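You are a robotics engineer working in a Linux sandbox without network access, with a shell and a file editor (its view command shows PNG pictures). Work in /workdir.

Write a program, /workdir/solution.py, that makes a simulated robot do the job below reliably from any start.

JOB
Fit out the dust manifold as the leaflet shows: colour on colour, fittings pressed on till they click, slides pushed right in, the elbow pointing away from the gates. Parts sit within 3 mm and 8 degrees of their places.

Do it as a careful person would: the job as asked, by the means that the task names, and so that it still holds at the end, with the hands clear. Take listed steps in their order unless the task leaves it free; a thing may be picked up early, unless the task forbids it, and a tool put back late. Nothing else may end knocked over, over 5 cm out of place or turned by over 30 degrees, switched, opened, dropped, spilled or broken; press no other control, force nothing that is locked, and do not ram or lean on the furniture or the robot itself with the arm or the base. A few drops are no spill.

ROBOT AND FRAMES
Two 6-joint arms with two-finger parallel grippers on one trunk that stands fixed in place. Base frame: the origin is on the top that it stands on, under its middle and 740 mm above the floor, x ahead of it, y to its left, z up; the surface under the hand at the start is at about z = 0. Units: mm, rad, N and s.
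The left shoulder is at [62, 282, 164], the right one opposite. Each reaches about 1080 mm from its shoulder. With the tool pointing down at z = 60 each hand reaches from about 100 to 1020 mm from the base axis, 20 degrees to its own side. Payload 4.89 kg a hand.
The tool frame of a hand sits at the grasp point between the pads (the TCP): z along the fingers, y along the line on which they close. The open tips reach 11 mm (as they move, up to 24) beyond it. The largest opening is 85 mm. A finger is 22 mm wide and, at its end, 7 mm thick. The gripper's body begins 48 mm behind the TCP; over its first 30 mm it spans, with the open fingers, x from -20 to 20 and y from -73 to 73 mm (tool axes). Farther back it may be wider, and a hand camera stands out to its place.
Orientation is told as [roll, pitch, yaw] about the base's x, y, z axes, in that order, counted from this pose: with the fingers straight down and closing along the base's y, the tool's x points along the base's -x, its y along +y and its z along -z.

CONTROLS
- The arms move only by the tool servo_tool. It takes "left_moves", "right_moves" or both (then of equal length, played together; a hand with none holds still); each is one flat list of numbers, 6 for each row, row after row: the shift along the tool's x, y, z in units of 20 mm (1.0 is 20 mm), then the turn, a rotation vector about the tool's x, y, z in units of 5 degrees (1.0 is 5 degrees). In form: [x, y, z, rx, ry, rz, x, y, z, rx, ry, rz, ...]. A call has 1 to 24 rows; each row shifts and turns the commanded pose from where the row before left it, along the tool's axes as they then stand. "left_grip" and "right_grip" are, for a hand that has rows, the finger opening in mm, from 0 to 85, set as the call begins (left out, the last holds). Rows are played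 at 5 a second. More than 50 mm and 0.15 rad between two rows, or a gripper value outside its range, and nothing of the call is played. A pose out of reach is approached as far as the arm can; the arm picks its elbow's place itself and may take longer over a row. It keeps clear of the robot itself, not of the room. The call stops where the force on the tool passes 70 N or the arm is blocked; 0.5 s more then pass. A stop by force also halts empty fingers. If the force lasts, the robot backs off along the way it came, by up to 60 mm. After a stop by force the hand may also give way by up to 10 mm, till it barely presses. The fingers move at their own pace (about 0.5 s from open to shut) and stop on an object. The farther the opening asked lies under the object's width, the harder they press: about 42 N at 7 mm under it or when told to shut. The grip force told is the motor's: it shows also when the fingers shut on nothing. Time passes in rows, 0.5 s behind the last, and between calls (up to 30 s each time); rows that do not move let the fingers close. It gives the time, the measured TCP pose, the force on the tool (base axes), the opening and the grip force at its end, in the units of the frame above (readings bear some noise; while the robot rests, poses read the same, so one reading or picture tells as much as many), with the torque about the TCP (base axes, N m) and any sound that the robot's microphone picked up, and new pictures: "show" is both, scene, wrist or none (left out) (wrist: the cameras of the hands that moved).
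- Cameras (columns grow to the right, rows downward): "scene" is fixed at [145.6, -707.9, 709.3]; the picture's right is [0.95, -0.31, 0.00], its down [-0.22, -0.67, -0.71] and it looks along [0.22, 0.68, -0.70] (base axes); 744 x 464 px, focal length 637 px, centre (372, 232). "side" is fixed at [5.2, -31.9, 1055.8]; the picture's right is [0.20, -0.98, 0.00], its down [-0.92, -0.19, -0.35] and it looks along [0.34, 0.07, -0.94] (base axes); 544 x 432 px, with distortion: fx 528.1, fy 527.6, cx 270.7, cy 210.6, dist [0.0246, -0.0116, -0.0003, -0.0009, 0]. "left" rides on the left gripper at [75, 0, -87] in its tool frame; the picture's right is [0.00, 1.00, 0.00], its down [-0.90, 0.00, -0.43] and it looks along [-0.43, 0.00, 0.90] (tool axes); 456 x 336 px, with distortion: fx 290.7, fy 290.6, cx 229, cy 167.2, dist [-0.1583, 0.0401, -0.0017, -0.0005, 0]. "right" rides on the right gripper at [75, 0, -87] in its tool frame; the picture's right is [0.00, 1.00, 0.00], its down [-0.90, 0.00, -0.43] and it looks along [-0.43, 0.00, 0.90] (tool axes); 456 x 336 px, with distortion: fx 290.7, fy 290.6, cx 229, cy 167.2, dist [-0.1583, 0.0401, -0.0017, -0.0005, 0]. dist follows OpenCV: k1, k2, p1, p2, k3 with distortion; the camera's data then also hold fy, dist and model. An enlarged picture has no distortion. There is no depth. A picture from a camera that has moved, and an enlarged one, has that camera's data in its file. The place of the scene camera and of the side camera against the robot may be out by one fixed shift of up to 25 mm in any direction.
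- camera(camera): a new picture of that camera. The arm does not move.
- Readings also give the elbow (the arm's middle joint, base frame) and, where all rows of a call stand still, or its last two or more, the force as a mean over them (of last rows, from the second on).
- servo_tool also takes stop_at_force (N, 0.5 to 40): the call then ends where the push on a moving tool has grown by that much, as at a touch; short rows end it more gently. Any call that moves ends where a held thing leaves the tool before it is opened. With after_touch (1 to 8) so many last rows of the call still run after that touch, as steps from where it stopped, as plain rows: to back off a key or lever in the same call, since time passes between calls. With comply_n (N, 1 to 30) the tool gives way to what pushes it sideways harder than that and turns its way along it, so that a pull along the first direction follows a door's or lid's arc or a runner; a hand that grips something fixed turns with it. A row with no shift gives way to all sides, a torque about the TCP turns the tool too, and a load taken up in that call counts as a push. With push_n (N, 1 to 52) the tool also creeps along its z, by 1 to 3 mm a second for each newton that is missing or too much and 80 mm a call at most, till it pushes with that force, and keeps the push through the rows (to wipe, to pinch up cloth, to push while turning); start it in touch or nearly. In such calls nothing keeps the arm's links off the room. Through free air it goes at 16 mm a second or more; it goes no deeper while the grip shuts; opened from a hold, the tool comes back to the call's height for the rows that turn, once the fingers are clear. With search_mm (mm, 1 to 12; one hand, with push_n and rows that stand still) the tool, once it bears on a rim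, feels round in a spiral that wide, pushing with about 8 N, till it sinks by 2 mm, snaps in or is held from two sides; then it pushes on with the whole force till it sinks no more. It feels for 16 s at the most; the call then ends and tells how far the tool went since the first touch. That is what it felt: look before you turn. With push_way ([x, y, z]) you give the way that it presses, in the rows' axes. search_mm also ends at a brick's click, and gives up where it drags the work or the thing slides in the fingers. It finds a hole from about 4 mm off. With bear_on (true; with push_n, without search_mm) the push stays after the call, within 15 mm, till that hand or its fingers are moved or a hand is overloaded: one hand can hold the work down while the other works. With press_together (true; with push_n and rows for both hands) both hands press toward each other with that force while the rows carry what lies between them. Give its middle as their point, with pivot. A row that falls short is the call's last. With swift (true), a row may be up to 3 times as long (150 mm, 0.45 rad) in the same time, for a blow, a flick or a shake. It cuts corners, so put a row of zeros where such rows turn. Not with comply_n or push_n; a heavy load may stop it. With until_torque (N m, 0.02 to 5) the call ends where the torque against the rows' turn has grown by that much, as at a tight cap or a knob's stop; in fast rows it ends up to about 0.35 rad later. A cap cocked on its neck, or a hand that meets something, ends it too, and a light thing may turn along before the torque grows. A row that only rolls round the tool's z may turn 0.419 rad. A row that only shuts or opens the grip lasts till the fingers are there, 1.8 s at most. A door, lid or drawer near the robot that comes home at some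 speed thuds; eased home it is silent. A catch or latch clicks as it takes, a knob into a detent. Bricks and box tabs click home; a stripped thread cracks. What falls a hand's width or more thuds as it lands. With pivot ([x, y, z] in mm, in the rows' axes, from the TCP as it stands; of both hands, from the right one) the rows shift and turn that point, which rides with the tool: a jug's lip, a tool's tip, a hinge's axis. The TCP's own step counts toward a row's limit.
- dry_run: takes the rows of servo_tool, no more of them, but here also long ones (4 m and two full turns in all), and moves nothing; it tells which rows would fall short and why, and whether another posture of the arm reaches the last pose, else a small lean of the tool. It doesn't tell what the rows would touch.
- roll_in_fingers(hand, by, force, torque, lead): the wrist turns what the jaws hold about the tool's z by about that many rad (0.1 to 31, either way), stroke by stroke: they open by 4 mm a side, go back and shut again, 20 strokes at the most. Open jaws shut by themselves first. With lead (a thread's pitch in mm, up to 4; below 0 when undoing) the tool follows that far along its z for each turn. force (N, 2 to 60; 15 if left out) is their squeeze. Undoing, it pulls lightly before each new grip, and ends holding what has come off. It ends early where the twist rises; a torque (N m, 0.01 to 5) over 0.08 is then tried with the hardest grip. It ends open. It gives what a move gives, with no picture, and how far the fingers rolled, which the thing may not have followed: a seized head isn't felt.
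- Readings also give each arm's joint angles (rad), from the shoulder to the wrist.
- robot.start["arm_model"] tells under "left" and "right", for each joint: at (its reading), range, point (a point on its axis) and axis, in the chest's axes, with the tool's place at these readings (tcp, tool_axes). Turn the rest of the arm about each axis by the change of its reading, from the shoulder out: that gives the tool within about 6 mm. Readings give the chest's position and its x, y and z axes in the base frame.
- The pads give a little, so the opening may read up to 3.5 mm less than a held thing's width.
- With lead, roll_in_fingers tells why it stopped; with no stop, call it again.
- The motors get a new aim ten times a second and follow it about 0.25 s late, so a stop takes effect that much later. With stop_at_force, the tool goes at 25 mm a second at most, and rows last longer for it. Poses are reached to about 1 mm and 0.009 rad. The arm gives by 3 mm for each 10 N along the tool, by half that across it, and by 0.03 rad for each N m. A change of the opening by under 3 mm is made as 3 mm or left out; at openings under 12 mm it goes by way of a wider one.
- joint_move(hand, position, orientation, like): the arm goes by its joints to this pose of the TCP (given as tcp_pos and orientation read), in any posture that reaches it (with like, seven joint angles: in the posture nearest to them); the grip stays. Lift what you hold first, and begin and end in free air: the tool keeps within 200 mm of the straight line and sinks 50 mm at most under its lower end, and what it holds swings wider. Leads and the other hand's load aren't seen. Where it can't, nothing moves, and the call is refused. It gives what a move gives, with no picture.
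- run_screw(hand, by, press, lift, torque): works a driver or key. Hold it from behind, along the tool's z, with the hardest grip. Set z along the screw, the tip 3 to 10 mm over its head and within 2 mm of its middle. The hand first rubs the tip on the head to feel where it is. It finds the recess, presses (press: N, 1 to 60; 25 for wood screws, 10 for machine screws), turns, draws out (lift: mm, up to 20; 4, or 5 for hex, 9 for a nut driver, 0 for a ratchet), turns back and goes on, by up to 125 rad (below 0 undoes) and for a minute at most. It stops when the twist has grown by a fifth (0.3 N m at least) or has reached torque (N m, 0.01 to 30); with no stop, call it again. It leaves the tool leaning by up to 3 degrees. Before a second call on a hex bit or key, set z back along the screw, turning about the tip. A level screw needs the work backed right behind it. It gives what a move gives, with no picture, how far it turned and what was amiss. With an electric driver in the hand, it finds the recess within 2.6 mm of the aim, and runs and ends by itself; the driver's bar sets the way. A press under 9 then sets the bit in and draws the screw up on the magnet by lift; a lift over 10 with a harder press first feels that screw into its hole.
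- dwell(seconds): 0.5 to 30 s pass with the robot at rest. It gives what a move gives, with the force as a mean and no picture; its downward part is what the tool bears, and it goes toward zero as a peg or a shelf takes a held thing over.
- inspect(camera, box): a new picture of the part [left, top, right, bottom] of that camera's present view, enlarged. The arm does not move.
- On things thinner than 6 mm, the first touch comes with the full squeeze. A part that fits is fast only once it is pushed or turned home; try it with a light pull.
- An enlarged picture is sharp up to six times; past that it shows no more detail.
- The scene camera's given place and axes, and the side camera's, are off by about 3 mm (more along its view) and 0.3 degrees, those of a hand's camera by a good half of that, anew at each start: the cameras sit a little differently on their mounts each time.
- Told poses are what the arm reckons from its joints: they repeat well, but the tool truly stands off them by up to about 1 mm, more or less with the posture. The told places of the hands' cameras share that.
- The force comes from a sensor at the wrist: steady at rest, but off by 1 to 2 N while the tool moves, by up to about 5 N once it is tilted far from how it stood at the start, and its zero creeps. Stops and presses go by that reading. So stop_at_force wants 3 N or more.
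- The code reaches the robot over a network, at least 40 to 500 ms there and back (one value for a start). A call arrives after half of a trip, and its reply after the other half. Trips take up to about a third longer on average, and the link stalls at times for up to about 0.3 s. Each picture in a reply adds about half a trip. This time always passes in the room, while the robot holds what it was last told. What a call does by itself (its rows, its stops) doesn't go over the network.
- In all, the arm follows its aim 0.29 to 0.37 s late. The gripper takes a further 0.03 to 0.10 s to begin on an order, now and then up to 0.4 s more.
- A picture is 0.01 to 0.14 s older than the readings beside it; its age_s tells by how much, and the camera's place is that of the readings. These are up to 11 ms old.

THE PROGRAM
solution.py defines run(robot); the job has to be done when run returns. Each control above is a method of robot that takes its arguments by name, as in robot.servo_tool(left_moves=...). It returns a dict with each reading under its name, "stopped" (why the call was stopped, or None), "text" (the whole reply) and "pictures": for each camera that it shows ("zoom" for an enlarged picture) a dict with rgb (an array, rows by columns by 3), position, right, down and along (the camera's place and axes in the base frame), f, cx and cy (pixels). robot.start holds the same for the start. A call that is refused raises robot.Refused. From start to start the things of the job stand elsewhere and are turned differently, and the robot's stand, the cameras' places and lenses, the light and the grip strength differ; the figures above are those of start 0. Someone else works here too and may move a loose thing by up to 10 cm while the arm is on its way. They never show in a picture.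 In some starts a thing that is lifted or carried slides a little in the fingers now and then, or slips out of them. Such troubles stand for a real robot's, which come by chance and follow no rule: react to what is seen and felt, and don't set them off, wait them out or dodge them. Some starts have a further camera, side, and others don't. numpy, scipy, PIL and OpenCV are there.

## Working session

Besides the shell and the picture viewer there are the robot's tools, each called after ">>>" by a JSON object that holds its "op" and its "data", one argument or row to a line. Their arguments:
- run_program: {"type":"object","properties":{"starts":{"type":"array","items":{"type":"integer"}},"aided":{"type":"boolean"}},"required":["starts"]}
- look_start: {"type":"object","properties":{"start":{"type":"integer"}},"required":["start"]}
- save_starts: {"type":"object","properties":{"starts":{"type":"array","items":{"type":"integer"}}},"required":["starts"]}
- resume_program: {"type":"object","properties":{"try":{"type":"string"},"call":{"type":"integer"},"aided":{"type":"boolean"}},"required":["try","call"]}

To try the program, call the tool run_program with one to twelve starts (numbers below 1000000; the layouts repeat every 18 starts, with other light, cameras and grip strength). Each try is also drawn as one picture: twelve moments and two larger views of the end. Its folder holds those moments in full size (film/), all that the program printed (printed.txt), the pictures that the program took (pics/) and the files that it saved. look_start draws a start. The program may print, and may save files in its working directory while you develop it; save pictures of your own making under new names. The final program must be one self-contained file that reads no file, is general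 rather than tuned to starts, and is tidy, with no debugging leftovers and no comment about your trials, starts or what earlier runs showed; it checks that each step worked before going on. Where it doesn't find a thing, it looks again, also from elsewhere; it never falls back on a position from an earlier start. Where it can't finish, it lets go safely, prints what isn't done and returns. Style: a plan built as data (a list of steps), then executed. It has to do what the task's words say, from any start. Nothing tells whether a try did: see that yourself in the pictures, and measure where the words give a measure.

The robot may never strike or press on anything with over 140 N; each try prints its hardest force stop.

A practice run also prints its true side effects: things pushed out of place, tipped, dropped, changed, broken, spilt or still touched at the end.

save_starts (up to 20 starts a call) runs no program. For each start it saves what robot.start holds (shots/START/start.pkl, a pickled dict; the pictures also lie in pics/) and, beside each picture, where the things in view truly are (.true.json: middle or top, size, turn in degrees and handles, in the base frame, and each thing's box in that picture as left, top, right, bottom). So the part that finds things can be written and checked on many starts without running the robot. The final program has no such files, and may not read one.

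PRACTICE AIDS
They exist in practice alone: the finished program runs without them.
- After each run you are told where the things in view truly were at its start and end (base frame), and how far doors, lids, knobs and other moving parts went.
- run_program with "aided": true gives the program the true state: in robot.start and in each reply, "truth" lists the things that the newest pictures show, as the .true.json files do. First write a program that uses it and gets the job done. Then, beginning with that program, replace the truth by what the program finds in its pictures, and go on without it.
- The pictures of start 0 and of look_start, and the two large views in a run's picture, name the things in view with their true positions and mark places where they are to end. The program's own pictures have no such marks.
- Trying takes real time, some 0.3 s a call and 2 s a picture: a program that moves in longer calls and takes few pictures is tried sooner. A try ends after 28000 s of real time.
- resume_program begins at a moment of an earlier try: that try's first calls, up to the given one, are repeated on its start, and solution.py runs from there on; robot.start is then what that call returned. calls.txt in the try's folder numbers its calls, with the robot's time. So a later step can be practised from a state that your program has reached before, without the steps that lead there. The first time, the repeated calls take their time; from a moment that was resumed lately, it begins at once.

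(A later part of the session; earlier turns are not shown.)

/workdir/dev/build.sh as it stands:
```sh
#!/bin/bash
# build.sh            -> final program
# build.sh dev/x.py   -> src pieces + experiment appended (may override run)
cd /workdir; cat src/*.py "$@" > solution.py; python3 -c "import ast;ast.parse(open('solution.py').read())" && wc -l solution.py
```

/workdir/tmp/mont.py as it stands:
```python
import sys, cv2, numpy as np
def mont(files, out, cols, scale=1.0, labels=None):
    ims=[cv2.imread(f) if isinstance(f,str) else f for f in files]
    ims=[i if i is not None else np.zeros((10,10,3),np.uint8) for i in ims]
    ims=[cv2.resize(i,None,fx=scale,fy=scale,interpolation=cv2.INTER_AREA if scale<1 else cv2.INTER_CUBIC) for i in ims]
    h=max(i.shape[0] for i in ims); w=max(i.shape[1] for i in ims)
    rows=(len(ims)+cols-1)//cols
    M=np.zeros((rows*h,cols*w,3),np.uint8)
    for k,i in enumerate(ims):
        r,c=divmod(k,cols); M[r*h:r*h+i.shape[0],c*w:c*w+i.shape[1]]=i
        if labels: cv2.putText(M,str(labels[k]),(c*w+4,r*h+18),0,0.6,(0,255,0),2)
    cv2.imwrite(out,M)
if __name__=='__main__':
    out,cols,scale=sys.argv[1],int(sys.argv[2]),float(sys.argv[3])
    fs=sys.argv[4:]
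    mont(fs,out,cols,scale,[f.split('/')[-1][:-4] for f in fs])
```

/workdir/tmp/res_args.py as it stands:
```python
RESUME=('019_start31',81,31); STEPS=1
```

>>> {"op": "run_program", "data": {
  "starts": [198,199,201,202,203,205,207,208,209,211,213,215]
}}

```text
start 198: the program ran to its end; ended at 584 s after 372 calls; force stops 0; side effects: none; picture: runs/038_start198/film.png
truly, at the start (base frame, mm): manifold base middle [292.0, 65.0, 37.0], turned 172.0 degrees; gate slide middle [233.0, -235.0, 29.0], turned 174.0 degrees; gate slide middle [315.0, -221.0, 29.0], turned -92.0 degrees; gate slide middle [403.0, -224.0, 29.0], turned -92.0 degrees; red blast gate middle [338.0, 324.0, 29.0], turned 11.0 degrees; red hose cuff middle [465.0, 360.0, 30.0], turned -4.0 degrees; yellow blast gate middle [424.0, 214.0, 25.0], turned -93.0 degrees; yellow hose cuff middle [181.0, 378.0, 30.0], turned -60.0 degrees; blue blast gate middle [218.0, 214.0, 25.0], turned -3.0 degrees; blue hose cuff middle [378.0, 406.0, 34.0], turned -36.0 degrees; outlet elbow middle [430.0, -343.0, 29.0], turned -9.0 degrees; blanking cap middle [224.0, -307.0, 18.0], turned -92.0 degrees; blanking cap middle [312.0, -163.0, 15.0], turned -94.0 degrees; leaflet middle [584.0, 50.0, 133.0], turned -86.0 degrees; gate board middle [325.0, 320.0, 5.0], turned -90.0 degrees; slide board middle [314.0, -266.0, 9.0], turned -92.0 degrees
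truly, at the end (base frame, mm): manifold base middle [292.0, 65.0, 37.0], turned 172.0 degrees; gate slide middle [387.0, 98.0, 90.0], turned 172.0 degrees; gate slide middle [298.0, 110.0, 90.0], turned 173.0 degrees; gate slide middle [209.0, 122.0, 90.0], turned 172.0 degrees; red blast gate middle [386.0, 88.0, 82.0], turned 172.0 degrees; red hose cuff middle [386.0, 88.0, 114.0], turned -73.0 degrees; yellow blast gate middle [297.0, 100.0, 82.0], turned 172.0 degrees; yellow hose cuff middle [297.0, 100.0, 114.0], turned -133.0 degrees; blue blast gate middle [208.0, 112.0, 82.0], turned 172.0 degrees; blue hose cuff middle [208.0, 112.0, 114.0], turned -46.0 degrees; outlet elbow middle [284.0, 7.0, 96.0], turned 173.0 degrees; blanking cap middle [197.0, 29.0, 71.0], turned -144.0 degrees; blanking cap middle [375.0, 5.0, 71.0], turned -89.0 degrees; gate board middle [325.0, 320.0, 5.0], turned -90.0 degrees
red cuff: the red cuff is not where it was

start 199: the program ran to its end; ended at 751 s after 389 calls; force stops 0; side effects: none; picture: runs/038_start199/film.png
truly, at the start (base frame, mm): manifold base middle [261.0, -15.0, 37.0], turned -86.0 degrees; gate slide middle [186.0, -238.0, 29.0], turned -97.0 degrees; gate slide middle [274.0, -249.0, 29.0], turned -97.0 degrees; gate slide middle [361.0, -260.0, 29.0], turned -97.0 degrees; red blast gate middle [285.0, 225.0, 29.0], turned -94.0 degrees; red hose cuff middle [371.0, 342.0, 34.0], turned 79.0 degrees; yellow blast gate middle [394.0, 215.0, 29.0], turned 102.0 degrees; yellow hose cuff middle [107.0, 285.0, 25.0], turned 20.0 degrees; blue blast gate middle [163.0, 212.0, 29.0], turned 41.0 degrees; blue hose cuff middle [279.0, 359.0, 34.0], turned -13.0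 degrees; outlet elbow middle [358.0, -406.0, 27.0], turned -62.0 degrees; blanking cap middle [200.0, -306.0, 18.0], turned -108.0 degrees; blanking cap middle [263.0, -339.0, 18.0], turned -97.0 degrees; leaflet middle [542.0, -13.0, 133.0], turned -90.0 degrees; gate board middle [288.0, 270.0, 5.0], turned -94.0 degrees; slide board middle [269.0, -294.0, 9.0], turned -97.0 degrees
truly, at the end (base frame, mm): manifold base middle [260.0, -15.0, 37.0], turned -86.0 degrees; gate slide middle [208.0, 71.0, 90.0], turned -86.0 degrees; gate slide middle [214.0, -19.0, 90.0], turned -86.0 degrees; gate slide middle [220.0, -109.0, 90.0], turned -86.0 degrees; red blast gate middle [218.0, 71.0, 82.0], turned -86.0 degrees; red hose cuff middle [218.0, 71.0, 114.0], turned 35.0 degrees; yellow blast gate middle [224.0, -18.0, 82.0], turned -86.0 degrees; yellow hose cuff middle [224.0, -18.0, 114.0], turned 129.0 degrees; blue blast gate middle [230.0, -108.0, 82.0], turned -86.0 degrees; blue hose cuff middle [230.0, -108.0, 114.0], turned -23.0 degrees; outlet elbow middle [318.0, -12.0, 96.0], turned -87.0 degrees; blanking cap middle [314.0, -102.0, 71.0], turned -73.0 degrees; blanking cap middle [302.0, 78.0, 71.0], turned -19.0 degrees
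blue gate's slide: the part has to be gripped anew
red cuff: the red cuff slipped out of the fingers

start 201: the program ran to its end; ended at 566 s after 368 calls; force stops 0; side effects: none; picture: runs/038_start201/film.png
truly, at the start (base frame, mm): manifold base middle [337.0, -68.0, 37.0], turned -92.0 degrees; gate slide middle [243.0, -301.0, 29.0], turned -88.0 degrees; gate slide middle [331.0, -297.0, 29.0], turned -88.0 degrees; gate slide middle [419.0, -294.0, 29.0], turned -88.0 degrees; red blast gate middle [315.0, 239.0, 29.0], turned -65.0 degrees; red hose cuff middle [419.0, 322.0, 31.0], turned 81.0 degrees; yellow blast gate middle [448.0, 167.0, 29.0], turned 158.0 degrees; yellow hose cuff middle [187.0, 280.0, 31.0], turned 7.0 degrees; blue blast gate middle [213.0, 154.0, 29.0], turned -93.0 degrees; blue hose cuff middle [410.0, 251.0, 34.0], turned 5.0 degrees; outlet elbow middle [413.0, -358.0, 29.0], turned -63.0 degrees; blanking cap middle [267.0, -374.0, 18.0], turned 53.0 degrees; blanking cap middle [335.0, -387.0, 18.0], turned -88.0 degrees; leaflet middle [596.0, -67.0, 133.0], turned -90.0 degrees; gate board middle [325.0, 220.0, 5.0], turned -90.0 degrees; slide board middle [334.0, -342.0, 9.0], turned -88.0 degrees
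truly, at the end (base frame, mm): manifold base middle [336.0, -68.0, 37.0], turned -92.0 degrees; gate slide middle [290.0, -66.0, 90.0], turned -93.0 degrees; gate slide middle [294.0, 24.0, 90.0], turned -92.0 degrees; gate slide middle [287.0, -156.0, 90.0], turned -92.0 degrees; red blast gate middle [304.0, 23.0, 82.0], turned -92.0 degrees; red hose cuff middle [304.0, 23.0, 114.0], turned -17.0 degrees; yellow blast gate middle [300.0, -67.0, 82.0], turned -92.0 degrees; yellow hose cuff middle [300.0, -67.0, 114.0], turned 59.0 degrees; blue blast gate middle [297.0, -156.0, 82.0], turned -92.0 degrees; blue hose cuff middle [297.0, -156.0, 114.0], turned -44.0 degrees; outlet elbow middle [394.0, -70.0, 96.0], turned -91.0 degrees; blanking cap middle [381.0, -160.0, 71.0], turned 12.0 degrees; blanking cap middle [388.0, 20.0, 71.0], turned -54.0 degrees; slide board middle [334.0, -342.0, 9.0], turned -88.0 degrees

start 202: the program ran to its end; ended at 823 s after 425 calls; force stops 0; side effects: none; picture: runs/038_start202/film.png
truly, at the start (base frame, mm): manifold base middle [342.0, -64.0, 37.0], turned -12.0 degrees; gate slide middle [295.0, -257.0, 29.0], turned -96.0 degrees; gate slide middle [383.0, -267.0, 29.0], turned -96.0 degrees; gate slide middle [470.0, -277.0, 29.0], turned -96.0 degrees; red blast gate middle [379.0, 161.0, 25.0], turned 11.0 degrees; red hose cuff middle [490.0, 378.0, 29.0], turned 52.0 degrees; yellow blast gate middle [463.0, 225.0, 29.0], turned -90.0 degrees; yellow hose cuff middle [201.0, 336.0, 25.0], turned -89.0 degrees; blue blast gate middle [283.0, 216.0, 29.0], turned 31.0 degrees; blue hose cuff middle [375.0, 315.0, 34.0], turned -90.0 degrees; outlet elbow middle [475.0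, -387.0, 30.0], turned -161.0 degrees; blanking cap middle [286.0, -347.0, 18.0], turned -96.0 degrees; blanking cap middle [384.0, -349.0, 18.0], turned -47.0 degrees; leaflet middle [640.0, -59.0, 133.0], turned -90.0 degrees; gate board middle [375.0, 270.0, 5.0], turned -90.0 degrees; slide board middle [378.0, -312.0, 9.0], turned -96.0 degrees
truly, at the end (base frame, mm): manifold base middle [342.0, -64.0, 37.0], turned -12.0 degrees; gate slide middle [421.0, -127.0, 90.0], turned -12.0 degrees; gate slide middle [245.0, -90.0, 90.0], turned -12.0 degrees; gate slide middle [333.0, -109.0, 90.0], turned -12.0 degrees; red blast gate middle [247.0, -81.0, 82.0], turned -12.0 degrees; red hose cuff middle [247.0, -81.0, 114.0], turned 39.0 degrees; yellow blast gate middle [335.0, -99.0, 82.0], turned -12.0 degrees; yellow hose cuff middle [335.0, -99.0, 114.0], turned 35.0 degrees; blue blast gate middle [423.0, -117.0, 82.0], turned -12.0 degrees; blue hose cuff middle [423.0, -117.0, 114.0], turned -102.0 degrees; outlet elbow middle [354.0, -7.0, 96.0], turned -12.0 degrees; blanking cap middle [440.0, -35.0, 71.0], turned -45.0 degrees; blanking cap middle [264.0, 2.0, 71.0], turned -11.0 degrees; slide board middle [378.0, -312.0, 9.0], turned -96.0 degrees
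blue gate: the blue gate slipped out of the fingers
red cuff: the red cuff is not where it was

start 203: the program ran to its end; ended at 642 s after 380 calls; force stops 0; side effects: none; picture: runs/038_start203/film.png
truly, at the start (base frame, mm): manifold base middle [347.0, -5.0, 37.0], turned -165.0 degrees; gate slide middle [287.0, -265.0, 29.0], turned -90.0 degrees; gate slide middle [384.0, -194.0, 12.0], turned -93.0 degrees; gate slide middle [479.0, -264.0, 29.0], turned -42.0 degrees; red blast gate middle [375.0, 225.0, 29.0], turned -90.0 degrees; red hose cuff middle [304.0, 327.0, 34.0], turned -15.0 degrees; yellow blast gate middle [490.0, 179.0, 27.0], turned 141.0 degrees; yellow hose cuff middle [171.0, 330.0, 25.0], turned 73.0 degrees; blue blast gate middle [276.0, 184.0, 29.0], turned 50.0 degrees; blue hose cuff middle [473.0, 297.0, 34.0], turned -125.0 degrees; outlet elbow middle [518.0, -334.0, 25.0], turned 111.0 degrees; blanking cap middle [305.0, -208.0, 15.0], turned -180.0 degrees; blanking cap middle [320.0, -343.0, 18.0], turned -157.0 degrees; gate board middle [375.0, 270.0, 5.0], turned -90.0 degrees; slide board middle [375.0, -310.0, 9.0], turned -90.0 degrees; leaflet middle [657.0, 7.0, 133.0], turned -90.0 degrees
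truly, at the end (base frame, mm): manifold base middle [347.0, -5.0, 37.0], turned -165.0 degrees; gate slide middle [248.0, 17.0, 90.0], turned -165.0 degrees; gate slide middle [423.0, 62.0, 90.0], turned -166.0 degrees; gate slide middle [335.0, 40.0, 90.0], turned -165.0 degrees; red blast gate middle [425.0, 52.0, 82.0], turned -166.0 degrees; red hose cuff middle [425.0, 52.0, 114.0], turned -60.0 degrees; yellow blast gate middle [338.0, 30.0, 82.0], turned -165.0 degrees; yellow hose cuff middle [338.0, 30.0, 114.0], turned 27.0 degrees; blue blast gate middle [251.0, 7.0, 82.0], turned -165.0 degrees; blue hose cuff middle [251.0, 7.0, 114.0], turned -154.0 degrees; outlet elbow middle [361.0, -62.0, 96.0], turned -166.0 degrees; blanking cap middle [446.0, -29.0, 71.0], turned -170.0 degrees; blanking cap middle [272.0, -74.0, 71.0], turned -98.0 degrees; slide board middle [375.0, -310.0, 9.0], turned -90.0 degrees
red gate's slide: the red gate is not where it was

start 205: the program ran to its end; ended at 758 s after 386 calls; force stops 0; side effects: none; picture: runs/038_start205/film.png
truly, at the start (base frame, mm): manifold base middle [243.0, 8.0, 37.0], turned -146.0 degrees; gate slide middle [187.0, -215.0, 29.0], turned -90.0 degrees; gate slide middle [298.0, -203.0, 29.0], turned -132.0 degrees; gate slide middle [396.0, -205.0, 23.0], turned 97.0 degrees; red blast gate middle [278.0, 280.0, 29.0], turned -86.0 degrees; red hose cuff middle [415.0, 374.0, 30.0], turned -80.0 degrees; yellow blast gate middle [366.0, 286.0, 29.0], turned -86.0 degrees; yellow hose cuff middle [42.0, 290.0, 25.0], turned 29.0 degrees; blue blast gate middle [188.0, 233.0, 29.0], turned -91.0 degrees; blue hose cuff middle [328.0, 381.0, 34.0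], turned 138.0 degrees; outlet elbow middle [390.0, -296.0, 29.0], turned -102.0 degrees; blanking cap middle [193.0, -275.0, 18.0], turned -79.0 degrees; blanking cap middle [275.0, -305.0, 18.0], turned -90.0 degrees; leaflet middle [549.0, 76.0, 133.0], turned -90.0 degrees; gate board middle [275.0, 325.0, 5.0], turned -86.0 degrees; slide board middle [275.0, -260.0, 9.0], turned -90.0 degrees
truly, at the end (base frame, mm): manifold base middle [243.0, 8.0, 37.0], turned -146.0 degrees; gate slide middle [291.0, 97.0, 90.0], turned -146.0 degrees; gate slide middle [142.0, -5.0, 90.0], turned -146.0 degrees; gate slide middle [217.0, 46.0, 90.0], turned -145.0 degrees; red blast gate middle [297.0, 88.0, 82.0], turned -146.0 degrees; red hose cuff middle [297.0, 88.0, 114.0], turned -164.0 degrees; yellow blast gate middle [222.0, 38.0, 82.0], turned -146.0 degrees; yellow hose cuff middle [222.0, 38.0, 114.0], turned 36.0 degrees; blue blast gate middle [148.0, -13.0, 82.0], turned -146.0 degrees; blue hose cuff middle [148.0, -13.0, 114.0], turned 110.0 degrees; outlet elbow middle [275.0, -40.0, 96.0], turned -145.0 degrees; blanking cap middle [344.0, 19.0, 71.0], turned 13.0 degrees; blanking cap middle [195.0, -82.0, 71.0], turned -3.0 degrees; gate board middle [275.0, 325.0, 5.0], turned -86.0 degrees
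elbow: the elbow slipped out of the fingers
elbow: the elbow slipped out of the fingers

start 207: the program ran to its end; ended at 709 s after 393 calls; force stops 0; side effects: none; picture: runs/038_start207/film.png
truly, at the start (base frame, mm): manifold base middle [261.0, -48.0, 37.0], turned 164.0 degrees; gate slide middle [177.0, -298.0, 29.0], turned 76.0 degrees; gate slide middle [295.0, -230.0, 12.0], turned 40.0 degrees; gate slide middle [361.0, -315.0, 29.0], turned -94.0 degrees; red blast gate middle [275.0, 175.0, 29.0], turned -90.0 degrees; red hose cuff middle [415.0, 280.0, 30.0], turned -98.0 degrees; yellow blast gate middle [401.0, 139.0, 27.0], turned -160.0 degrees; yellow hose cuff middle [129.0, 288.0, 29.0], turned 52.0 degrees; blue blast gate middle [187.0, 175.0, 29.0], turned -90.0 degrees; blue hose cuff middle [275.0, 265.0, 34.0], turned -90.0 degrees; outlet elbow middle [359.0, -389.0, 29.0], turned 45.0 degrees; blanking cap middle [180.0, -392.0, 18.0], turned -94.0 degrees; blanking cap middle [268.0, -398.0, 18.0], turned -94.0 degrees; leaflet middle [545.0, -70.0, 133.0], turned -90.0 degrees; gate board middle [275.0, 220.0, 5.0], turned -90.0 degrees; slide board middle [271.0, -353.0, 9.0], turned -94.0 degrees
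truly, at the end (base frame, mm): manifold base middle [261.0, -48.0, 37.0], turned 164.0 degrees; gate slide middle [274.0, -4.0, 90.0], turned 164.0 degrees; gate slide middle [360.0, -28.0, 90.0], turned 164.0 degrees; gate slide middle [188.0, 21.0, 90.0], turned 164.0 degrees; red blast gate middle [358.0, -38.0, 82.0], turned 164.0 degrees; red hose cuff middle [358.0, -38.0, 114.0], turned -176.0 degrees; yellow blast gate middle [271.0, -13.0, 82.0], turned 164.0 degrees; yellow hose cuff middle [271.0, -13.0, 114.0], turned 9.0 degrees; blue blast gate middle [184.0, 11.0, 82.0], turned 164.0 degrees; blue hose cuff middle [184.0, 11.0, 114.0], turned -122.0 degrees; outlet elbow middle [246.0, -104.0, 96.0], turned 165.0 degrees; blanking cap middle [162.0, -70.0, 71.0], turned -110.0 degrees; blanking cap middle [335.0, -119.0, 71.0], turned -122.0 degrees; slide board middle [273.0, -351.0, 9.0], turned -94.0 degrees
red cuff: the red cuff is not where it was

start 208: the program ran to its end; ended at 586 s after 389 calls; force stops 0; side effects: none; picture: runs/038_start208/film.png
truly, at the start (base frame, mm): manifold base middle [268.0, 53.0, 37.0], turned 175.0 degrees; gate slide middle [187.0, -265.0, 29.0], turned -90.0 degrees; gate slide middle [275.0, -265.0, 29.0], turned -90.0 degrees; gate slide middle [363.0, -265.0, 29.0], turned -90.0 degrees; red blast gate middle [275.0, 225.0, 29.0], turned -90.0 degrees; red hose cuff middle [412.0, 316.0, 31.0], turned 99.0 degrees; yellow blast gate middle [377.0, 242.0, 29.0], turned 17.0 degrees; yellow hose cuff middle [183.0, 329.0, 34.0], turned -156.0 degrees; blue blast gate middle [154.0, 225.0, 29.0], turned -165.0 degrees; blue hose cuff middle [272.0, 341.0, 34.0],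 turned -4.0 degrees; outlet elbow middle [416.0, -381.0, 23.0], turned -15.0 degrees; blanking cap middle [187.0, -355.0, 18.0], turned -90.0 degrees; blanking cap middle [266.0, -336.0, 18.0], turned 134.0 degrees; leaflet middle [555.0, -47.0, 133.0], turned -89.0 degrees; slide board middle [275.0, -310.0, 9.0], turned -90.0 degrees; gate board middle [275.0, 270.0, 5.0], turned -90.0 degrees
truly, at the end (base frame, mm): manifold base middle [267.0, 53.0, 37.0], turned 175.0 degrees; gate slide middle [182.0, 106.0, 90.0], turned 175.0 degrees; gate slide middle [361.0, 92.0, 90.0], turned 175.0 degrees; gate slide middle [271.0, 99.0, 90.0], turned 175.0 degrees; red blast gate middle [360.0, 82.0, 82.0], turned 175.0 degrees; red hose cuff middle [360.0, 82.0, 114.0], turned 47.0 degrees; yellow blast gate middle [270.0, 89.0, 82.0], turned 175.0 degrees; yellow hose cuff middle [270.0, 89.0, 114.0], turned -162.0 degrees; blue blast gate middle [181.0, 96.0, 82.0], turned 175.0 degrees; blue hose cuff middle [181.0, 96.0, 114.0], turned -45.0 degrees; outlet elbow middle [263.0, -5.0, 96.0], turned 175.0 degrees; blanking cap middle [174.0, 12.0, 71.0], turned -18.0 degrees; blanking cap middle [353.0, -2.0, 71.0], turned -171.0 degrees; slide board middle [275.0, -310.0, 9.0], turned -90.0 degrees

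start 209: the program ran to its end; ended at 540 s after 379 calls; force stops 0; side effects: none; picture: runs/038_start209/film.png
truly, at the start (base frame, mm): manifold base middle [402.0, 14.0, 37.0], turned -74.0 degrees; gate slide middle [287.0, -215.0, 29.0], turned -90.0 degrees; gate slide middle [375.0, -215.0, 29.0], turned -90.0 degrees; gate slide middle [463.0, -215.0, 29.0], turned -90.0 degrees; red blast gate middle [341.0, 296.0, 29.0], turned -179.0 degrees; red hose cuff middle [504.0, 414.0, 29.0], turned -150.0 degrees; yellow blast gate middle [516.0, 303.0, 25.0], turned -93.0 degrees; yellow hose cuff middle [234.0, 341.0, 30.0], turned 41.0 degrees; blue blast gate middle [254.0, 238.0, 27.0], turned -175.0 degrees; blue hose cuff middle [429.0, 377.0, 34.0], turned -147.0 degrees; outlet elbow middle [459.0, -367.0, 24.0], turned 11.0 degrees; blanking cap middle [287.0, -305.0, 18.0], turned -90.0 degrees; blanking cap middle [375.0, -305.0, 18.0], turned -90.0 degrees; leaflet middle [648.0, 17.0, 133.0], turned -92.0 degrees; slide board middle [375.0, -260.0, 9.0], turned -90.0 degrees; gate board middle [375.0, 320.0, 5.0], turned -90.0 degrees
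truly, at the end (base frame, mm): manifold base middle [402.0, 14.0, 37.0], turned -74.0 degrees; gate slide middle [358.0, 1.0, 90.0], turned -74.0 degrees; gate slide middle [382.0, -85.0, 90.0], turned -74.0 degrees; gate slide middle [333.0, 88.0, 90.0], turned -74.0 degrees; red blast gate middle [343.0, 91.0, 82.0], turned -74.0 degrees; red hose cuff middle [343.0, 91.0, 114.0], turned 177.0 degrees; yellow blast gate middle [368.0, 4.0, 82.0], turned -74.0 degrees; yellow hose cuff middle [368.0, 4.0, 114.0], turned 88.0 degrees; blue blast gate middle [392.0, -83.0, 82.0], turned -74.0 degrees; blue hose cuff middle [392.0, -83.0, 114.0], turned 169.0 degrees; outlet elbow middle [458.0, 30.0, 96.0], turned -74.0 degrees; blanking cap middle [473.0, -60.0, 71.0], turned -54.0 degrees; blanking cap middle [424.0, 113.0, 71.0], turned -73.0 degrees; gate board middle [375.0, 320.0, 5.0], turned -90.0 degrees

start 211: the program ran to its end; ended at 556 s after 361 calls; force stops 0; side effects: none; picture: runs/038_start211/film.png
truly, at the start (base frame, mm): manifold base middle [327.0, -94.0, 37.0], turned -83.0 degrees; gate slide middle [237.0, -315.0, 29.0], turned -90.0 degrees; gate slide middle [325.0, -315.0, 29.0], turned -90.0 degrees; gate slide middle [413.0, -315.0, 29.0], turned -90.0 degrees; red blast gate middle [325.0, 175.0, 29.0], turned -90.0 degrees; red hose cuff middle [462.0, 252.0, 31.0], turned 120.0 degrees; yellow blast gate middle [422.0, 149.0, 29.0], turned -55.0 degrees; yellow hose cuff middle [141.0, 283.0, 25.0], turned -36.0 degrees; blue blast gate middle [224.0, 136.0, 29.0], turned -29.0 degrees; blue hose cuff middle [278.0, 324.0, 30.0], turned 89.0 degrees; outlet elbow middle [484.0, -415.0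, 23.0], turned -25.0 degrees; blanking cap middle [260.0, -398.0, 18.0], turned -94.0 degrees; blanking cap middle [325.0, -405.0, 18.0], turned -90.0 degrees; leaflet middle [598.0, -119.0, 133.0], turned -88.0 degrees; slide board middle [325.0, -360.0, 9.0], turned -90.0 degrees; gate board middle [325.0, 220.0, 5.0], turned -90.0 degrees
truly, at the end (base frame, mm): manifold base middle [328.0, -94.0, 37.0], turned -83.0 degrees; gate slide middle [271.0, -11.0, 90.0], turned -83.0 degrees; gate slide middle [282.0, -100.0, 90.0], turned -83.0 degrees; gate slide middle [293.0, -190.0, 90.0], turned -83.0 degrees; red blast gate middle [281.0, -9.0, 82.0], turned -83.0 degrees; red hose cuff middle [281.0, -9.0, 114.0], turned 80.0 degrees; yellow blast gate middle [292.0, -99.0, 82.0], turned -83.0 degrees; yellow hose cuff middle [292.0, -99.0, 114.0], turned -103.0 degrees; blue blast gate middle [303.0, -188.0, 82.0], turned -83.0 degrees; blue hose cuff middle [303.0, -188.0, 114.0], turned -26.0 degrees; outlet elbow middle [385.0, -87.0, 96.0], turned -82.0 degrees; blanking cap middle [386.0, -178.0, 71.0], turned -134.0 degrees; blanking cap middle [364.0, 1.0, 71.0], turned -49.0 degrees; slide board middle [325.0, -360.0, 9.0], turned -90.0 degrees

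start 213: the program ran to its end; ended at 616 s after 396 calls; force stops 0; side effects: none; picture: runs/038_start213/film.png
truly, at the start (base frame, mm): manifold base middle [304.0, -85.0, 37.0], turned -77.0 degrees; gate slide middle [187.0, -315.0, 29.0], turned -90.0 degrees; gate slide middle [275.0, -315.0, 29.0], turned -90.0 degrees; gate slide middle [363.0, -315.0, 29.0], turned -90.0 degrees; red blast gate middle [274.0, 188.0, 29.0], turned 32.0 degrees; red hose cuff middle [348.0, 282.0, 34.0], turned 145.0 degrees; yellow blast gate middle [396.0, 175.0, 29.0], turned 161.0 degrees; yellow hose cuff middle [-19.0, 185.0, 25.0], turned -87.0 degrees; blue blast gate middle [173.0, 148.0, 29.0], turned -178.0 degrees; blue hose cuff middle [275.0, 265.0, 34.0], turned -90.0 degrees; outlet elbow middle [439.0, -448.0, 25.0], turned 4.0 degrees; blanking cap middle [229.0, -386.0, 18.0], turned -53.0 degrees; blanking cap middle [316.0, -401.0, 18.0], turned 170.0 degrees; leaflet middle [542.0, -123.0, 133.0], turned -92.0 degrees; slide board middle [275.0, -360.0, 9.0], turned -90.0 degrees; gate board middle [275.0, 220.0, 5.0], turned -90.0 degrees
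truly, at the end (base frame, mm): manifold base middle [305.0, -85.0, 37.0], turned -77.0 degrees; gate slide middle [280.0, -183.0, 90.0], turned -78.0 degrees; gate slide middle [240.0, -7.0, 90.0], turned -77.0 degrees; gate slide middle [260.0, -95.0, 90.0], turned -77.0 degrees; red blast gate middle [250.0, -5.0, 82.0], turned -77.0 degrees; red hose cuff middle [250.0, -5.0, 114.0], turned 99.0 degrees; yellow blast gate middle [270.0, -93.0, 82.0], turned -77.0 degrees; yellow hose cuff middle [270.0, -93.0, 114.0], turned -45.0 degrees; blue blast gate middle [290.0, -180.0, 82.0], turned -77.0 degrees; blue hose cuff middle [290.0, -180.0, 114.0], turned -137.0 degrees; outlet elbow middle [362.0, -72.0, 96.0], turned -77.0 degrees; blanking cap middle [372.0, -162.0, 71.0], turned -27.0 degrees; blanking cap middle [332.0, 14.0, 71.0], turned 174.0 degrees; slide board middle [275.0, -360.0, 9.0], turned -90.0 degrees

start 215: the program ran to its end; ended at 645 s after 327 calls; force stops 0; side effects: none; picture: runs/038_start215/film.png
truly, at the start (base frame, mm): manifold base middle [244.0, -51.0, 37.0], turned 177.0 degrees; gate slide middle [187.0, -315.0, 29.0], turned -90.0 degrees; gate slide middle [276.0, -254.0, 17.0], turned -92.0 degrees; gate slide middle [399.0, -288.0, 22.0], turned 94.0 degrees; red blast gate middle [294.0, 144.0, 29.0], turned 44.0 degrees; red hose cuff middle [355.0, 245.0, 34.0], turned -2.0 degrees; yellow blast gate middle [388.0, 134.0, 27.0], turned -4.0 degrees; yellow hose cuff middle [56.0, 166.0, 25.0], turned 130.0 degrees; blue blast gate middle [184.0, 148.0, 29.0], turned -7.0 degrees; blue hose cuff middle [357.0, 326.0, 30.0], turned -117.0 degrees; outlet elbow middle [407.0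, -444.0, 27.0], turned -2.0 degrees; blanking cap middle [205.0, -396.0, 18.0], turned -122.0 degrees; blanking cap middle [275.0, -405.0, 18.0], turned -90.0 degrees; leaflet middle [559.0, -97.0, 133.0], turned -90.0 degrees; gate board middle [275.0, 220.0, 5.0], turned -90.0 degrees; slide board middle [275.0, -360.0, 9.0], turned -90.0 degrees
truly, at the end (base frame, mm): manifold base middle [243.0, -51.0, 37.0], turned 177.0 degrees; gate slide middle [246.0, -5.0, 90.0], turned 177.0 degrees; gate slide middle [335.0, -9.0, 90.0], turned 177.0 degrees; gate slide middle [438.0, -210.0, 4.0], turned -161.0 degrees; red blast gate middle [335.0, -19.0, 82.0], turned 177.0 degrees; red hose cuff middle [355.0, 245.0, 34.0], turned -2.0 degrees; yellow blast gate middle [245.0, -15.0, 82.0], turned 177.0 degrees; yellow hose cuff middle [56.0, 166.0, 25.0], turned 130.0 degrees; blue blast gate middle [155.0, -11.0, 82.0], turned 177.0 degrees; blue hose cuff middle [357.0, 326.0, 30.0], turned -117.0 degrees; outlet elbow middle [241.0, -109.0, 96.0], turned 178.0 degrees; blanking cap middle [151.0, -95.0, 71.0], turned -90.0 degrees; blanking cap middle [331.0, -103.0, 71.0], turned -34.0 degrees; slide board middle [275.0, -360.0, 9.0], turned -90.0 degrees
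yellow gate's slide: the slide 2 slipped out of the fingers
yellow gate's slide: the slide 2 is not where it was
blue gate's slide: the fingers cannot get at the slide 2
blue gate's slide: the fingers cannot get at the slide 2
blue gate's slide: the fingers cannot get at the slide 2
blue gate's slide: the fingers cannot get at the slide 2
blue gate's slide: the fingers cannot get at the slide 2
blue gate's slide: the fingers cannot get at the slide 2
blue gate's slide: the fingers cannot get at the slide 2
blue gate's slide: the fingers cannot get at the slide 2
blue gate's slide: the fingers cannot get at the slide 2
Stopped, gave up on the blue gate's slide. Not done: blue gate's slide, red cuff, yellow cuff, blue cuff.
```

```bash
cd /workdir; ls runs/038_start215/ runs/038_start215/pics | tail -60 | tr '\n' ' '; tail -5 runs/038_start215/calls.txt | cut -c1-200
```

```text
324_zoom.json 324_zoom.png 326_zoom.json 326_zoom.png 327_zoom.json 327_zoom.png 330_left.json 330_left.png 331_zoom.json 331_zoom.png 332_zoom.json 332_zoom.png 335_left.json 335_left.png 336_zoom.json 336_zoom.png 337_zoom.json 337_zoom.png 338_zoom.json 338_zoom.png 342_left.json 342_left.png 343_zoom.json 343_zoom.png 344_zoom.json 344_zoom.png 347_left.json 347_left.png 348_zoom.json 348_zoom.png 349_zoom.json 349_zoom.png 350_zoom.json 350_zoom.png 354_left.json 354_left.png 355_zoom.json 355_zoom.png 356_zoom.json 356_zoom.png 357_zoom.json 357_zoom.png 360_left.json 360_left.png 361_zoom.json 361_zoom.png 362_zoom.json 362_zoom.png 363_zoom.json 363_zoom.png 366_left.json 366_left.png 367_zoom.json 367_zoom.png 368_zoom.json 368_zoom.png 370_zoom.json 370_zoom.png 371_zoom.json 371_zoom.png 323 629.7 s inspect
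324 631.5 s inspect
325 639.2 s servo_tool
326 641.1 s servo_tool
327 644.8 s servo_tool
```

View /workdir/runs/038_start215/film.png

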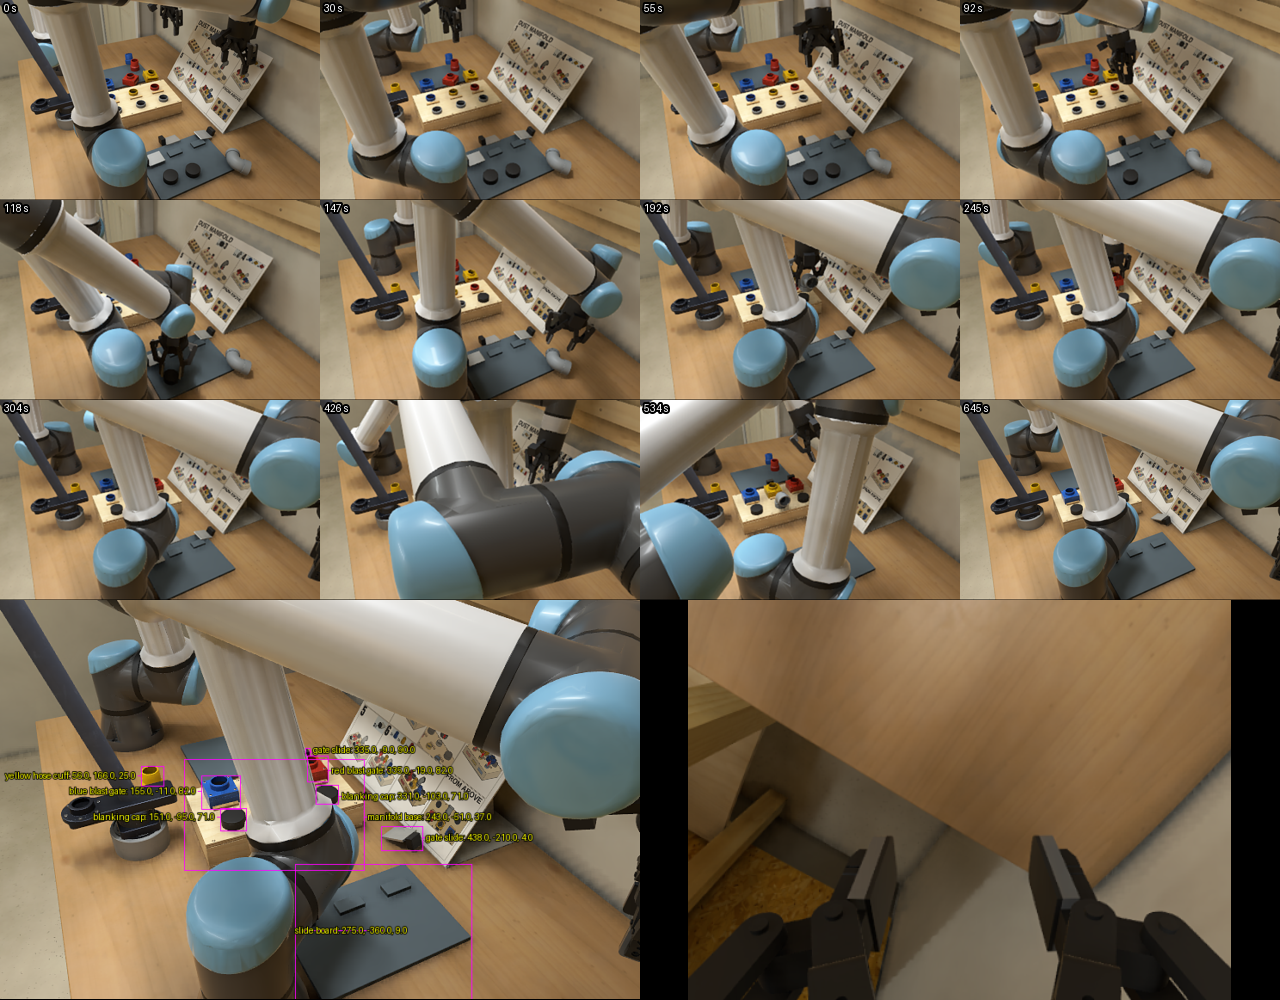

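```bash
cd /workdir && python3 tmp/mont.py tmp/a.png 3 1 runs/038_start215/pics/{366_left,367_zoom,368_zoom,370_zoom,371_zoom,362_zoom}.png; grep -n "" runs/038_start215/calls.txt | sed -n '225,330p' | awk '{printf "%s %s %s | ", $1,$2,$4}'
```

```text
225:225 402.6 inspect | 226:226 404.5 servo_tool | 227:227 407.0 servo_tool | 228:228 408.3 servo_tool | 229:229 410.3 servo_tool | 230:230 412.4 dwell | 231:231 415.7 servo_tool | 232:232 417.5 servo_tool | 233:233 417.7 camera | 234:234 421.5 inspect | 235:235 426.1 servo_tool | 236:236 432.4 servo_tool | 237:237 434.7 servo_tool | 238:238 434.9 inspect | 239:239 438.0 dwell | 240:240 441.3 servo_tool | 241:241 444.6 servo_tool | 242:242 451.1 servo_tool | 243:243 454.6 servo_tool | 244:244 455.9 servo_tool | 245:245 462.4 servo_tool | 246:246 465.4 servo_tool | 247:247 465.7 camera | 248:248 473.4 inspect | 249:249 477.5 servo_tool | 250:250 478.8 servo_tool | 251:251 481.1 servo_tool | 252:252 481.3 inspect | 253:253 483.2 servo_tool | 254:254 483.4 inspect | 255:255 485.2 servo_tool | 256:256 487.7 servo_tool | 257:257 489.0 servo_tool | 258:258 490.7 servo_tool | 259:259 490.9 inspect | 260:260 497.0 servo_tool | 261:261 500.1 servo_tool | 262:262 500.3 inspect | 263:263 500.8 inspect | 264:264 502.6 servo_tool | 265:265 504.3 servo_tool | 266:266 504.5 inspect | 267:267 505.8 servo_tool | 268:268 506.9 servo_tool | 269:269 508.2 servo_tool | 270:270 511.9 servo_tool | 271:271 514.8 servo_tool | 272:272 517.3 servo_tool | 273:273 519.8 servo_tool | 274:274 521.1 servo_tool | 275:275 522.8 servo_tool | 276:276 524.5 servo_tool | 277:277 524.7 inspect | 278:278 527.6 dwell | 279:279 530.0 servo_tool | 280:280 530.2 camera | 281:281 534.4 inspect | 282:282 536.3 inspect | 283:283 538.3 inspect | 284:284 542.4 dwell | 285:285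 543.7 servo_tool | 286:286 543.9 camera | 287:287 548.0 inspect | 288:288 550.0 inspect | 289:289 554.2 dwell | 290:290 555.5 servo_tool | 291:291 555.7 camera | 292:292 559.8 inspect | 293:293 561.8 inspect | 294:294 563.8 inspect | 295:295 568.0 dwell | 296:296 569.3 servo_tool | 297:297 569.5 camera | 298:298 573.5 inspect | 299:299 575.4 inspect | 300:300 579.6 dwell | 301:301 581.0 servo_tool | 302:302 581.1 camera | 303:303 585.2 inspect | 304:304 587.2 inspect | 305:305 589.1 inspect | 306:306 593.4 dwell | 307:307 594.8 servo_tool | 308:308 595.0 camera | 309:309 599.2 inspect | 310:310 601.0 inspect | 311:311 603.0 inspect | 312:312 607.2 dwell | 313:313 608.6 servo_tool | 314:314 608.8 camera | 315:315 612.9 inspect | 316:316 614.8 inspect | 317:317 616.6 inspect | 318:318 620.8 dwell | 319:319 622.2 servo_tool | 320:320 622.4 camera | 321:321 626.1 inspect | 322:322 627.9 inspect | 323:323 629.7 inspect | 324:324 631.5 inspect | 325:325 639.2 servo_tool | 326:326 641.1 servo_tool | 327:327 644.8 servo_tool | 
```

View /workdir/tmp/a.png

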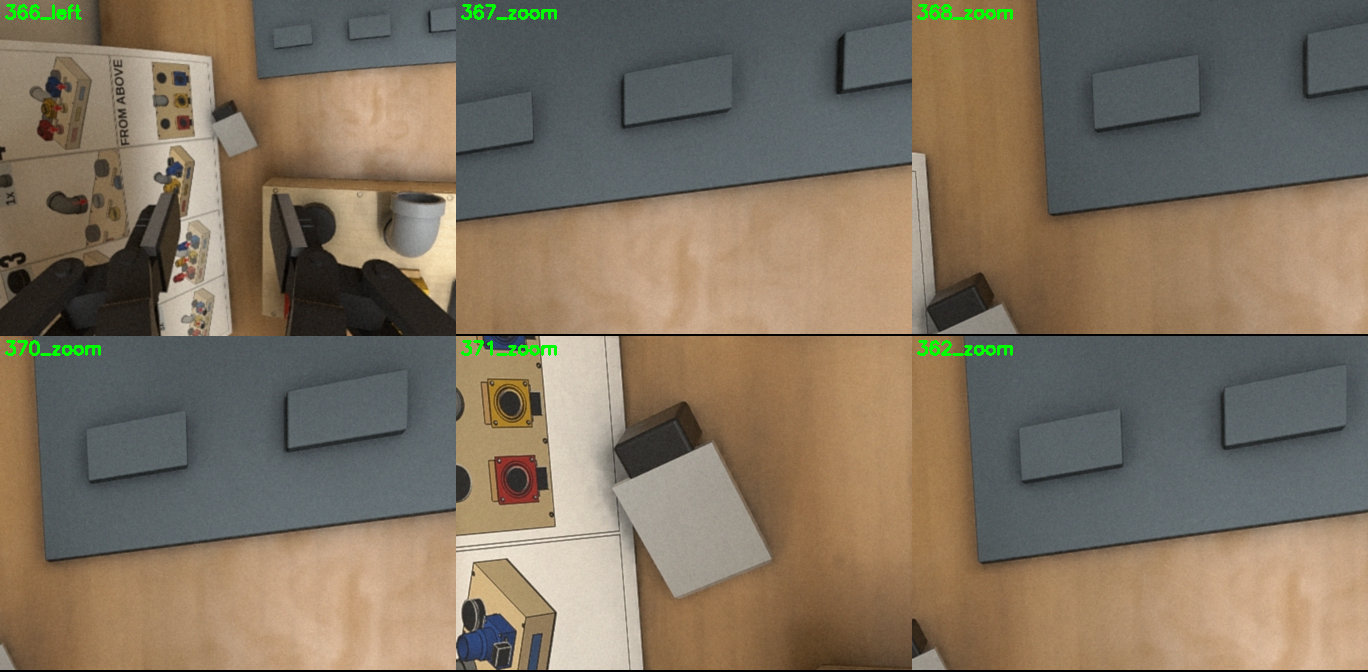

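```bash
cd /workdir && cat dev/res.sh; ls dev; cat dev/log.py; cat dev/resume*.py 2>/dev/null | head -60
```

```text
#!/bin/bash
# res.sh RUN N [STEPS]: build a program that goes on from state N of a logged run (needs shots/START/start.pkl)
cd /workdir; echo "RESUME=('$1',$2,${1##*start}); STEPS=${3:-1}" > tmp/res_args.py; dev/build.sh dev/log.py dev/resume.py tmp/res_args.py
b1.py
build.sh
bundle.py
c1.py
c2.py
c3.py
c4.py
c5.py
c6.py
e1.py
e10.py
e11.py
e12.py
e2.py
e3.py
e4.py
e9.py
fake.py
h1.py
h2.py
h3.py
h4.py
k1.py
k10.py
k11.py
k12.py
k2.py
k3.py
k4.py
k5.py
k6.py
k7.py
k8.py
k9.py
log.py
m1.py
m2.py
m3.py
m4.py
m5.py
m6.py
m7.py
m8.py
p1.py
p2.py
p3.py
r1.py
r2.py
r3.py
res.sh
resume.py
resume2.py
s1.py
s2.py
s3.py
s4.py
s5.py
s6.py
s7.py
show.sh
sol_run015.py
sol_run019.py
sol_run023.py
sol_run027.py
sol_run028.py
sol_run037.py
src_run015
sub.py
t1.py
t2.py
tri.py
v1.py
vt.py
weak.py
xlib.py


# ---------------- dev logging wrapper ----------------
import sys, traceback, time, re, pickle
_run = run
class Spy:
    def __init__(s, robot):
        s.robot, s.start, s.Refused, s.n, s.pics, s.truth = robot, robot.start, robot.Refused, 0, 0, {}
    def __getattr__(s, name):
        def call(**k):
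            s.n += 1
            if s.n > 900: raise RuntimeError('call budget')
            try: r = getattr(s.robot, name)(**k)
            except s.Refused as e:
                print(f"   #{s.n} {name} REFUSED {e}"); raise
            if 'truth' in r: s.last_truth = r['truth']
            if name in ('camera', 'inspect'):
                s.pics += 1; print(f"   #{s.n} pic{s.pics} {name} {k} {r.get(k['camera']+'_tcp_pos','')}"); return r
            h = 'left' if 'left_moves' in k or k.get('hand') == 'left' else 'right'
            a = {x: (len(v) // 6 if 'moves' in x else np.round(v, 2).tolist()) for x, v in k.items()}
            notes = [l[:230] for l in r['text'].split('\n') if not re.match(r'(t|left_\w+|right_\w+|left_joint angles|right_joint angles|chest \w+):', l) and 'joints allow' not in l and 'mean force' not in l and l.strip()]
            print(f"   #{s.n} t{r['t']} {a} -> {r[h+'_tcp_pos']} {r[h+'_orientation']} F{r[h+'_wrist_force']} gap {r[h+'_finger_gap']} {notes or ''}".replace("'", ""))
            return r
        return call
np.set_printoptions(suppress=True)
def heading(v): return np.degrees(np.arctan2(v[1], v[0]))
def desc(T): return f"{T[:3,3].round(1)} yaw {heading(T[:3,0]):.1f} tilt {tilt_of(T):.1f}"
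def traced(f, show):
    def g(*a, **k):
        t = time.process_time(); r = f(*a, **k); m = show(r, *a, **k)
        if m: print(f" > {f.__name__}: {m} ({time.process_time()-t:.1f}s)")
        return r
    return g
refit = traced(refit, lambda r, p, t, *a, **k: f"{t.name} {r[0]:.2f} {desc(r[1])} moved {(r[1]-t.pose)[:3,3].round(1)} {apart(r[1],t.pose)[1]:.1f}deg")
recognise = traced(recognise, lambda r, w, p, t, *a: f"{t.name} {r[0]:.2f} {desc(r[1]) if r[1] is not None else ''}")
choose_grasp = traced(choose_grasp, lambda r, *a: f"{r[1].name} {r[0].hand.side} pitch {r[2].pitch:.0f} w {r[2].width} cost {r[0].cost:.0f} {desc(r[2].pose)}")
plan_meeting = traced(plan_meeting, lambda r, *a: f"{desc(r[0])} pitch {r[1].pitch:.0f}" if r else 'none')
calibrate = traced(calibrate, lambda r, w, h: f"{h.side} {h.camera_forward:.1f}")
check_place = traced(check_place, lambda r, w, s, h, l: f"{s.part.name} proud {s.part.proud} {(s.part.seat-s.seat)[:3,3].round(1)}")
press_home = traced(press_home, lambda r, w, p: p.name)
_co = carry_out
def carry_out(world, step, *a):
    print("== STEP", step.name); sys.stdout.flush()
    pickle.dump({n: (t.pose, t.host and t.host.name, t.seat, t.front_known) for n, t in world.things.items()} | {'colours': world.spigot_colours, 'forward': [h.camera_forward for h in world.hands]}, open(f'state_{world.robot.n}.pkl', 'wb'))
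    return _co(world, step, *a)
def run(robot):
    out = sys.stdout; sys.stdout = open('log.txt', 'w', buffering=1)
    try: _run(Spy(robot))
    except Exception: traceback.print_exc(file=sys.stdout)
    sys.stdout.flush()
    lines = [l for l in open('log.txt') if not l.startswith((' ', '=='))]
    print(''.join(l[:90].rstrip() + '\n' for l in lines)[-400:], file=out)

# dev: continue from a logged state. RESUME = {robot time: (run, state number, start)} is appended by dev/res.sh
def _run(robot):
    now = robot.dwell(seconds=0.5)
    name, n, start = RESUME
    robot.start = pickle.load(open(f'/workdir/shots/{start}/start.pkl', 'rb'))
    st = pickle.load(open(f'/workdir/runs/{name}/state_{n}.pkl', 'rb'))
    world = World(robot, all_things()); world.spigot_colours = st['colours']
    for h, f in zip(world.hands, st['forward']): h.read(now); h.camera_forward = f
    for k, t in world.things.items():
        t.pose, h, t.seat, t.front_known = st[k]; t.host = h and world.things[h]
        if t.pose is None: t.tumbled = True
    plan = make_plan(world.spigot_colours)
    for s in plan:
        s.part = next((t for t in world.things.values() if t.host is world.things[s.host] and s.takes(t) and apart(t.seat, s.seat)[0] < 10), None)
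    try:
        for step in [s for s in plan if not s.part][:STEPS]: persist(world, step.name, carry_out, step)
    except Stuck as e: print('STUCK', e)
    persist(world, 'rest', stand_down)

# dev: all fitted as in the last state of a logged run of the same layout; one part is proud
def _run(robot):
    now = robot.dwell(seconds=0.5)
    name, start, proud = {626: ('019_start31', 121, 'elbow'), 610: ('027_start65', 119, 'blue cuff')}[min((626, 610), key=lambda t: abs(t - now['t']))]
    import glob
    robot.start = pickle.load(open(f'/workdir/shots/{start}/start.pkl', 'rb'))
    st = pickle.load(open(max(glob.glob(f'/workdir/runs/{name}/state_*.pkl'), key=lambda f: int(f.split('_')[-1][:-4])), 'rb'))
    world = World(robot, all_things()); world.spigot_colours = st['colours']
    for h in world.hands: h.read(now)
    for k, t in world.things.items():
        t.pose, h, t.seat, t.front_known = st[k]; t.host = h and world.things[h]
    plan = make_plan(world.spigot_colours)
    for s in plan:
        s.part = next((t for t in world.things.values() if t.host is world.things[s.host] and s.takes(t) and apart(t.seat, s.seat)[0] < 10), None)
    world.things[proud].proud = True
    try:
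        for step in [s for s in plan if s.part.proud]: persist(world, step.name, carry_out, step)
    except Stuck as e: print('STUCK', e)
    persist(world, 'rest', stand_down)
```

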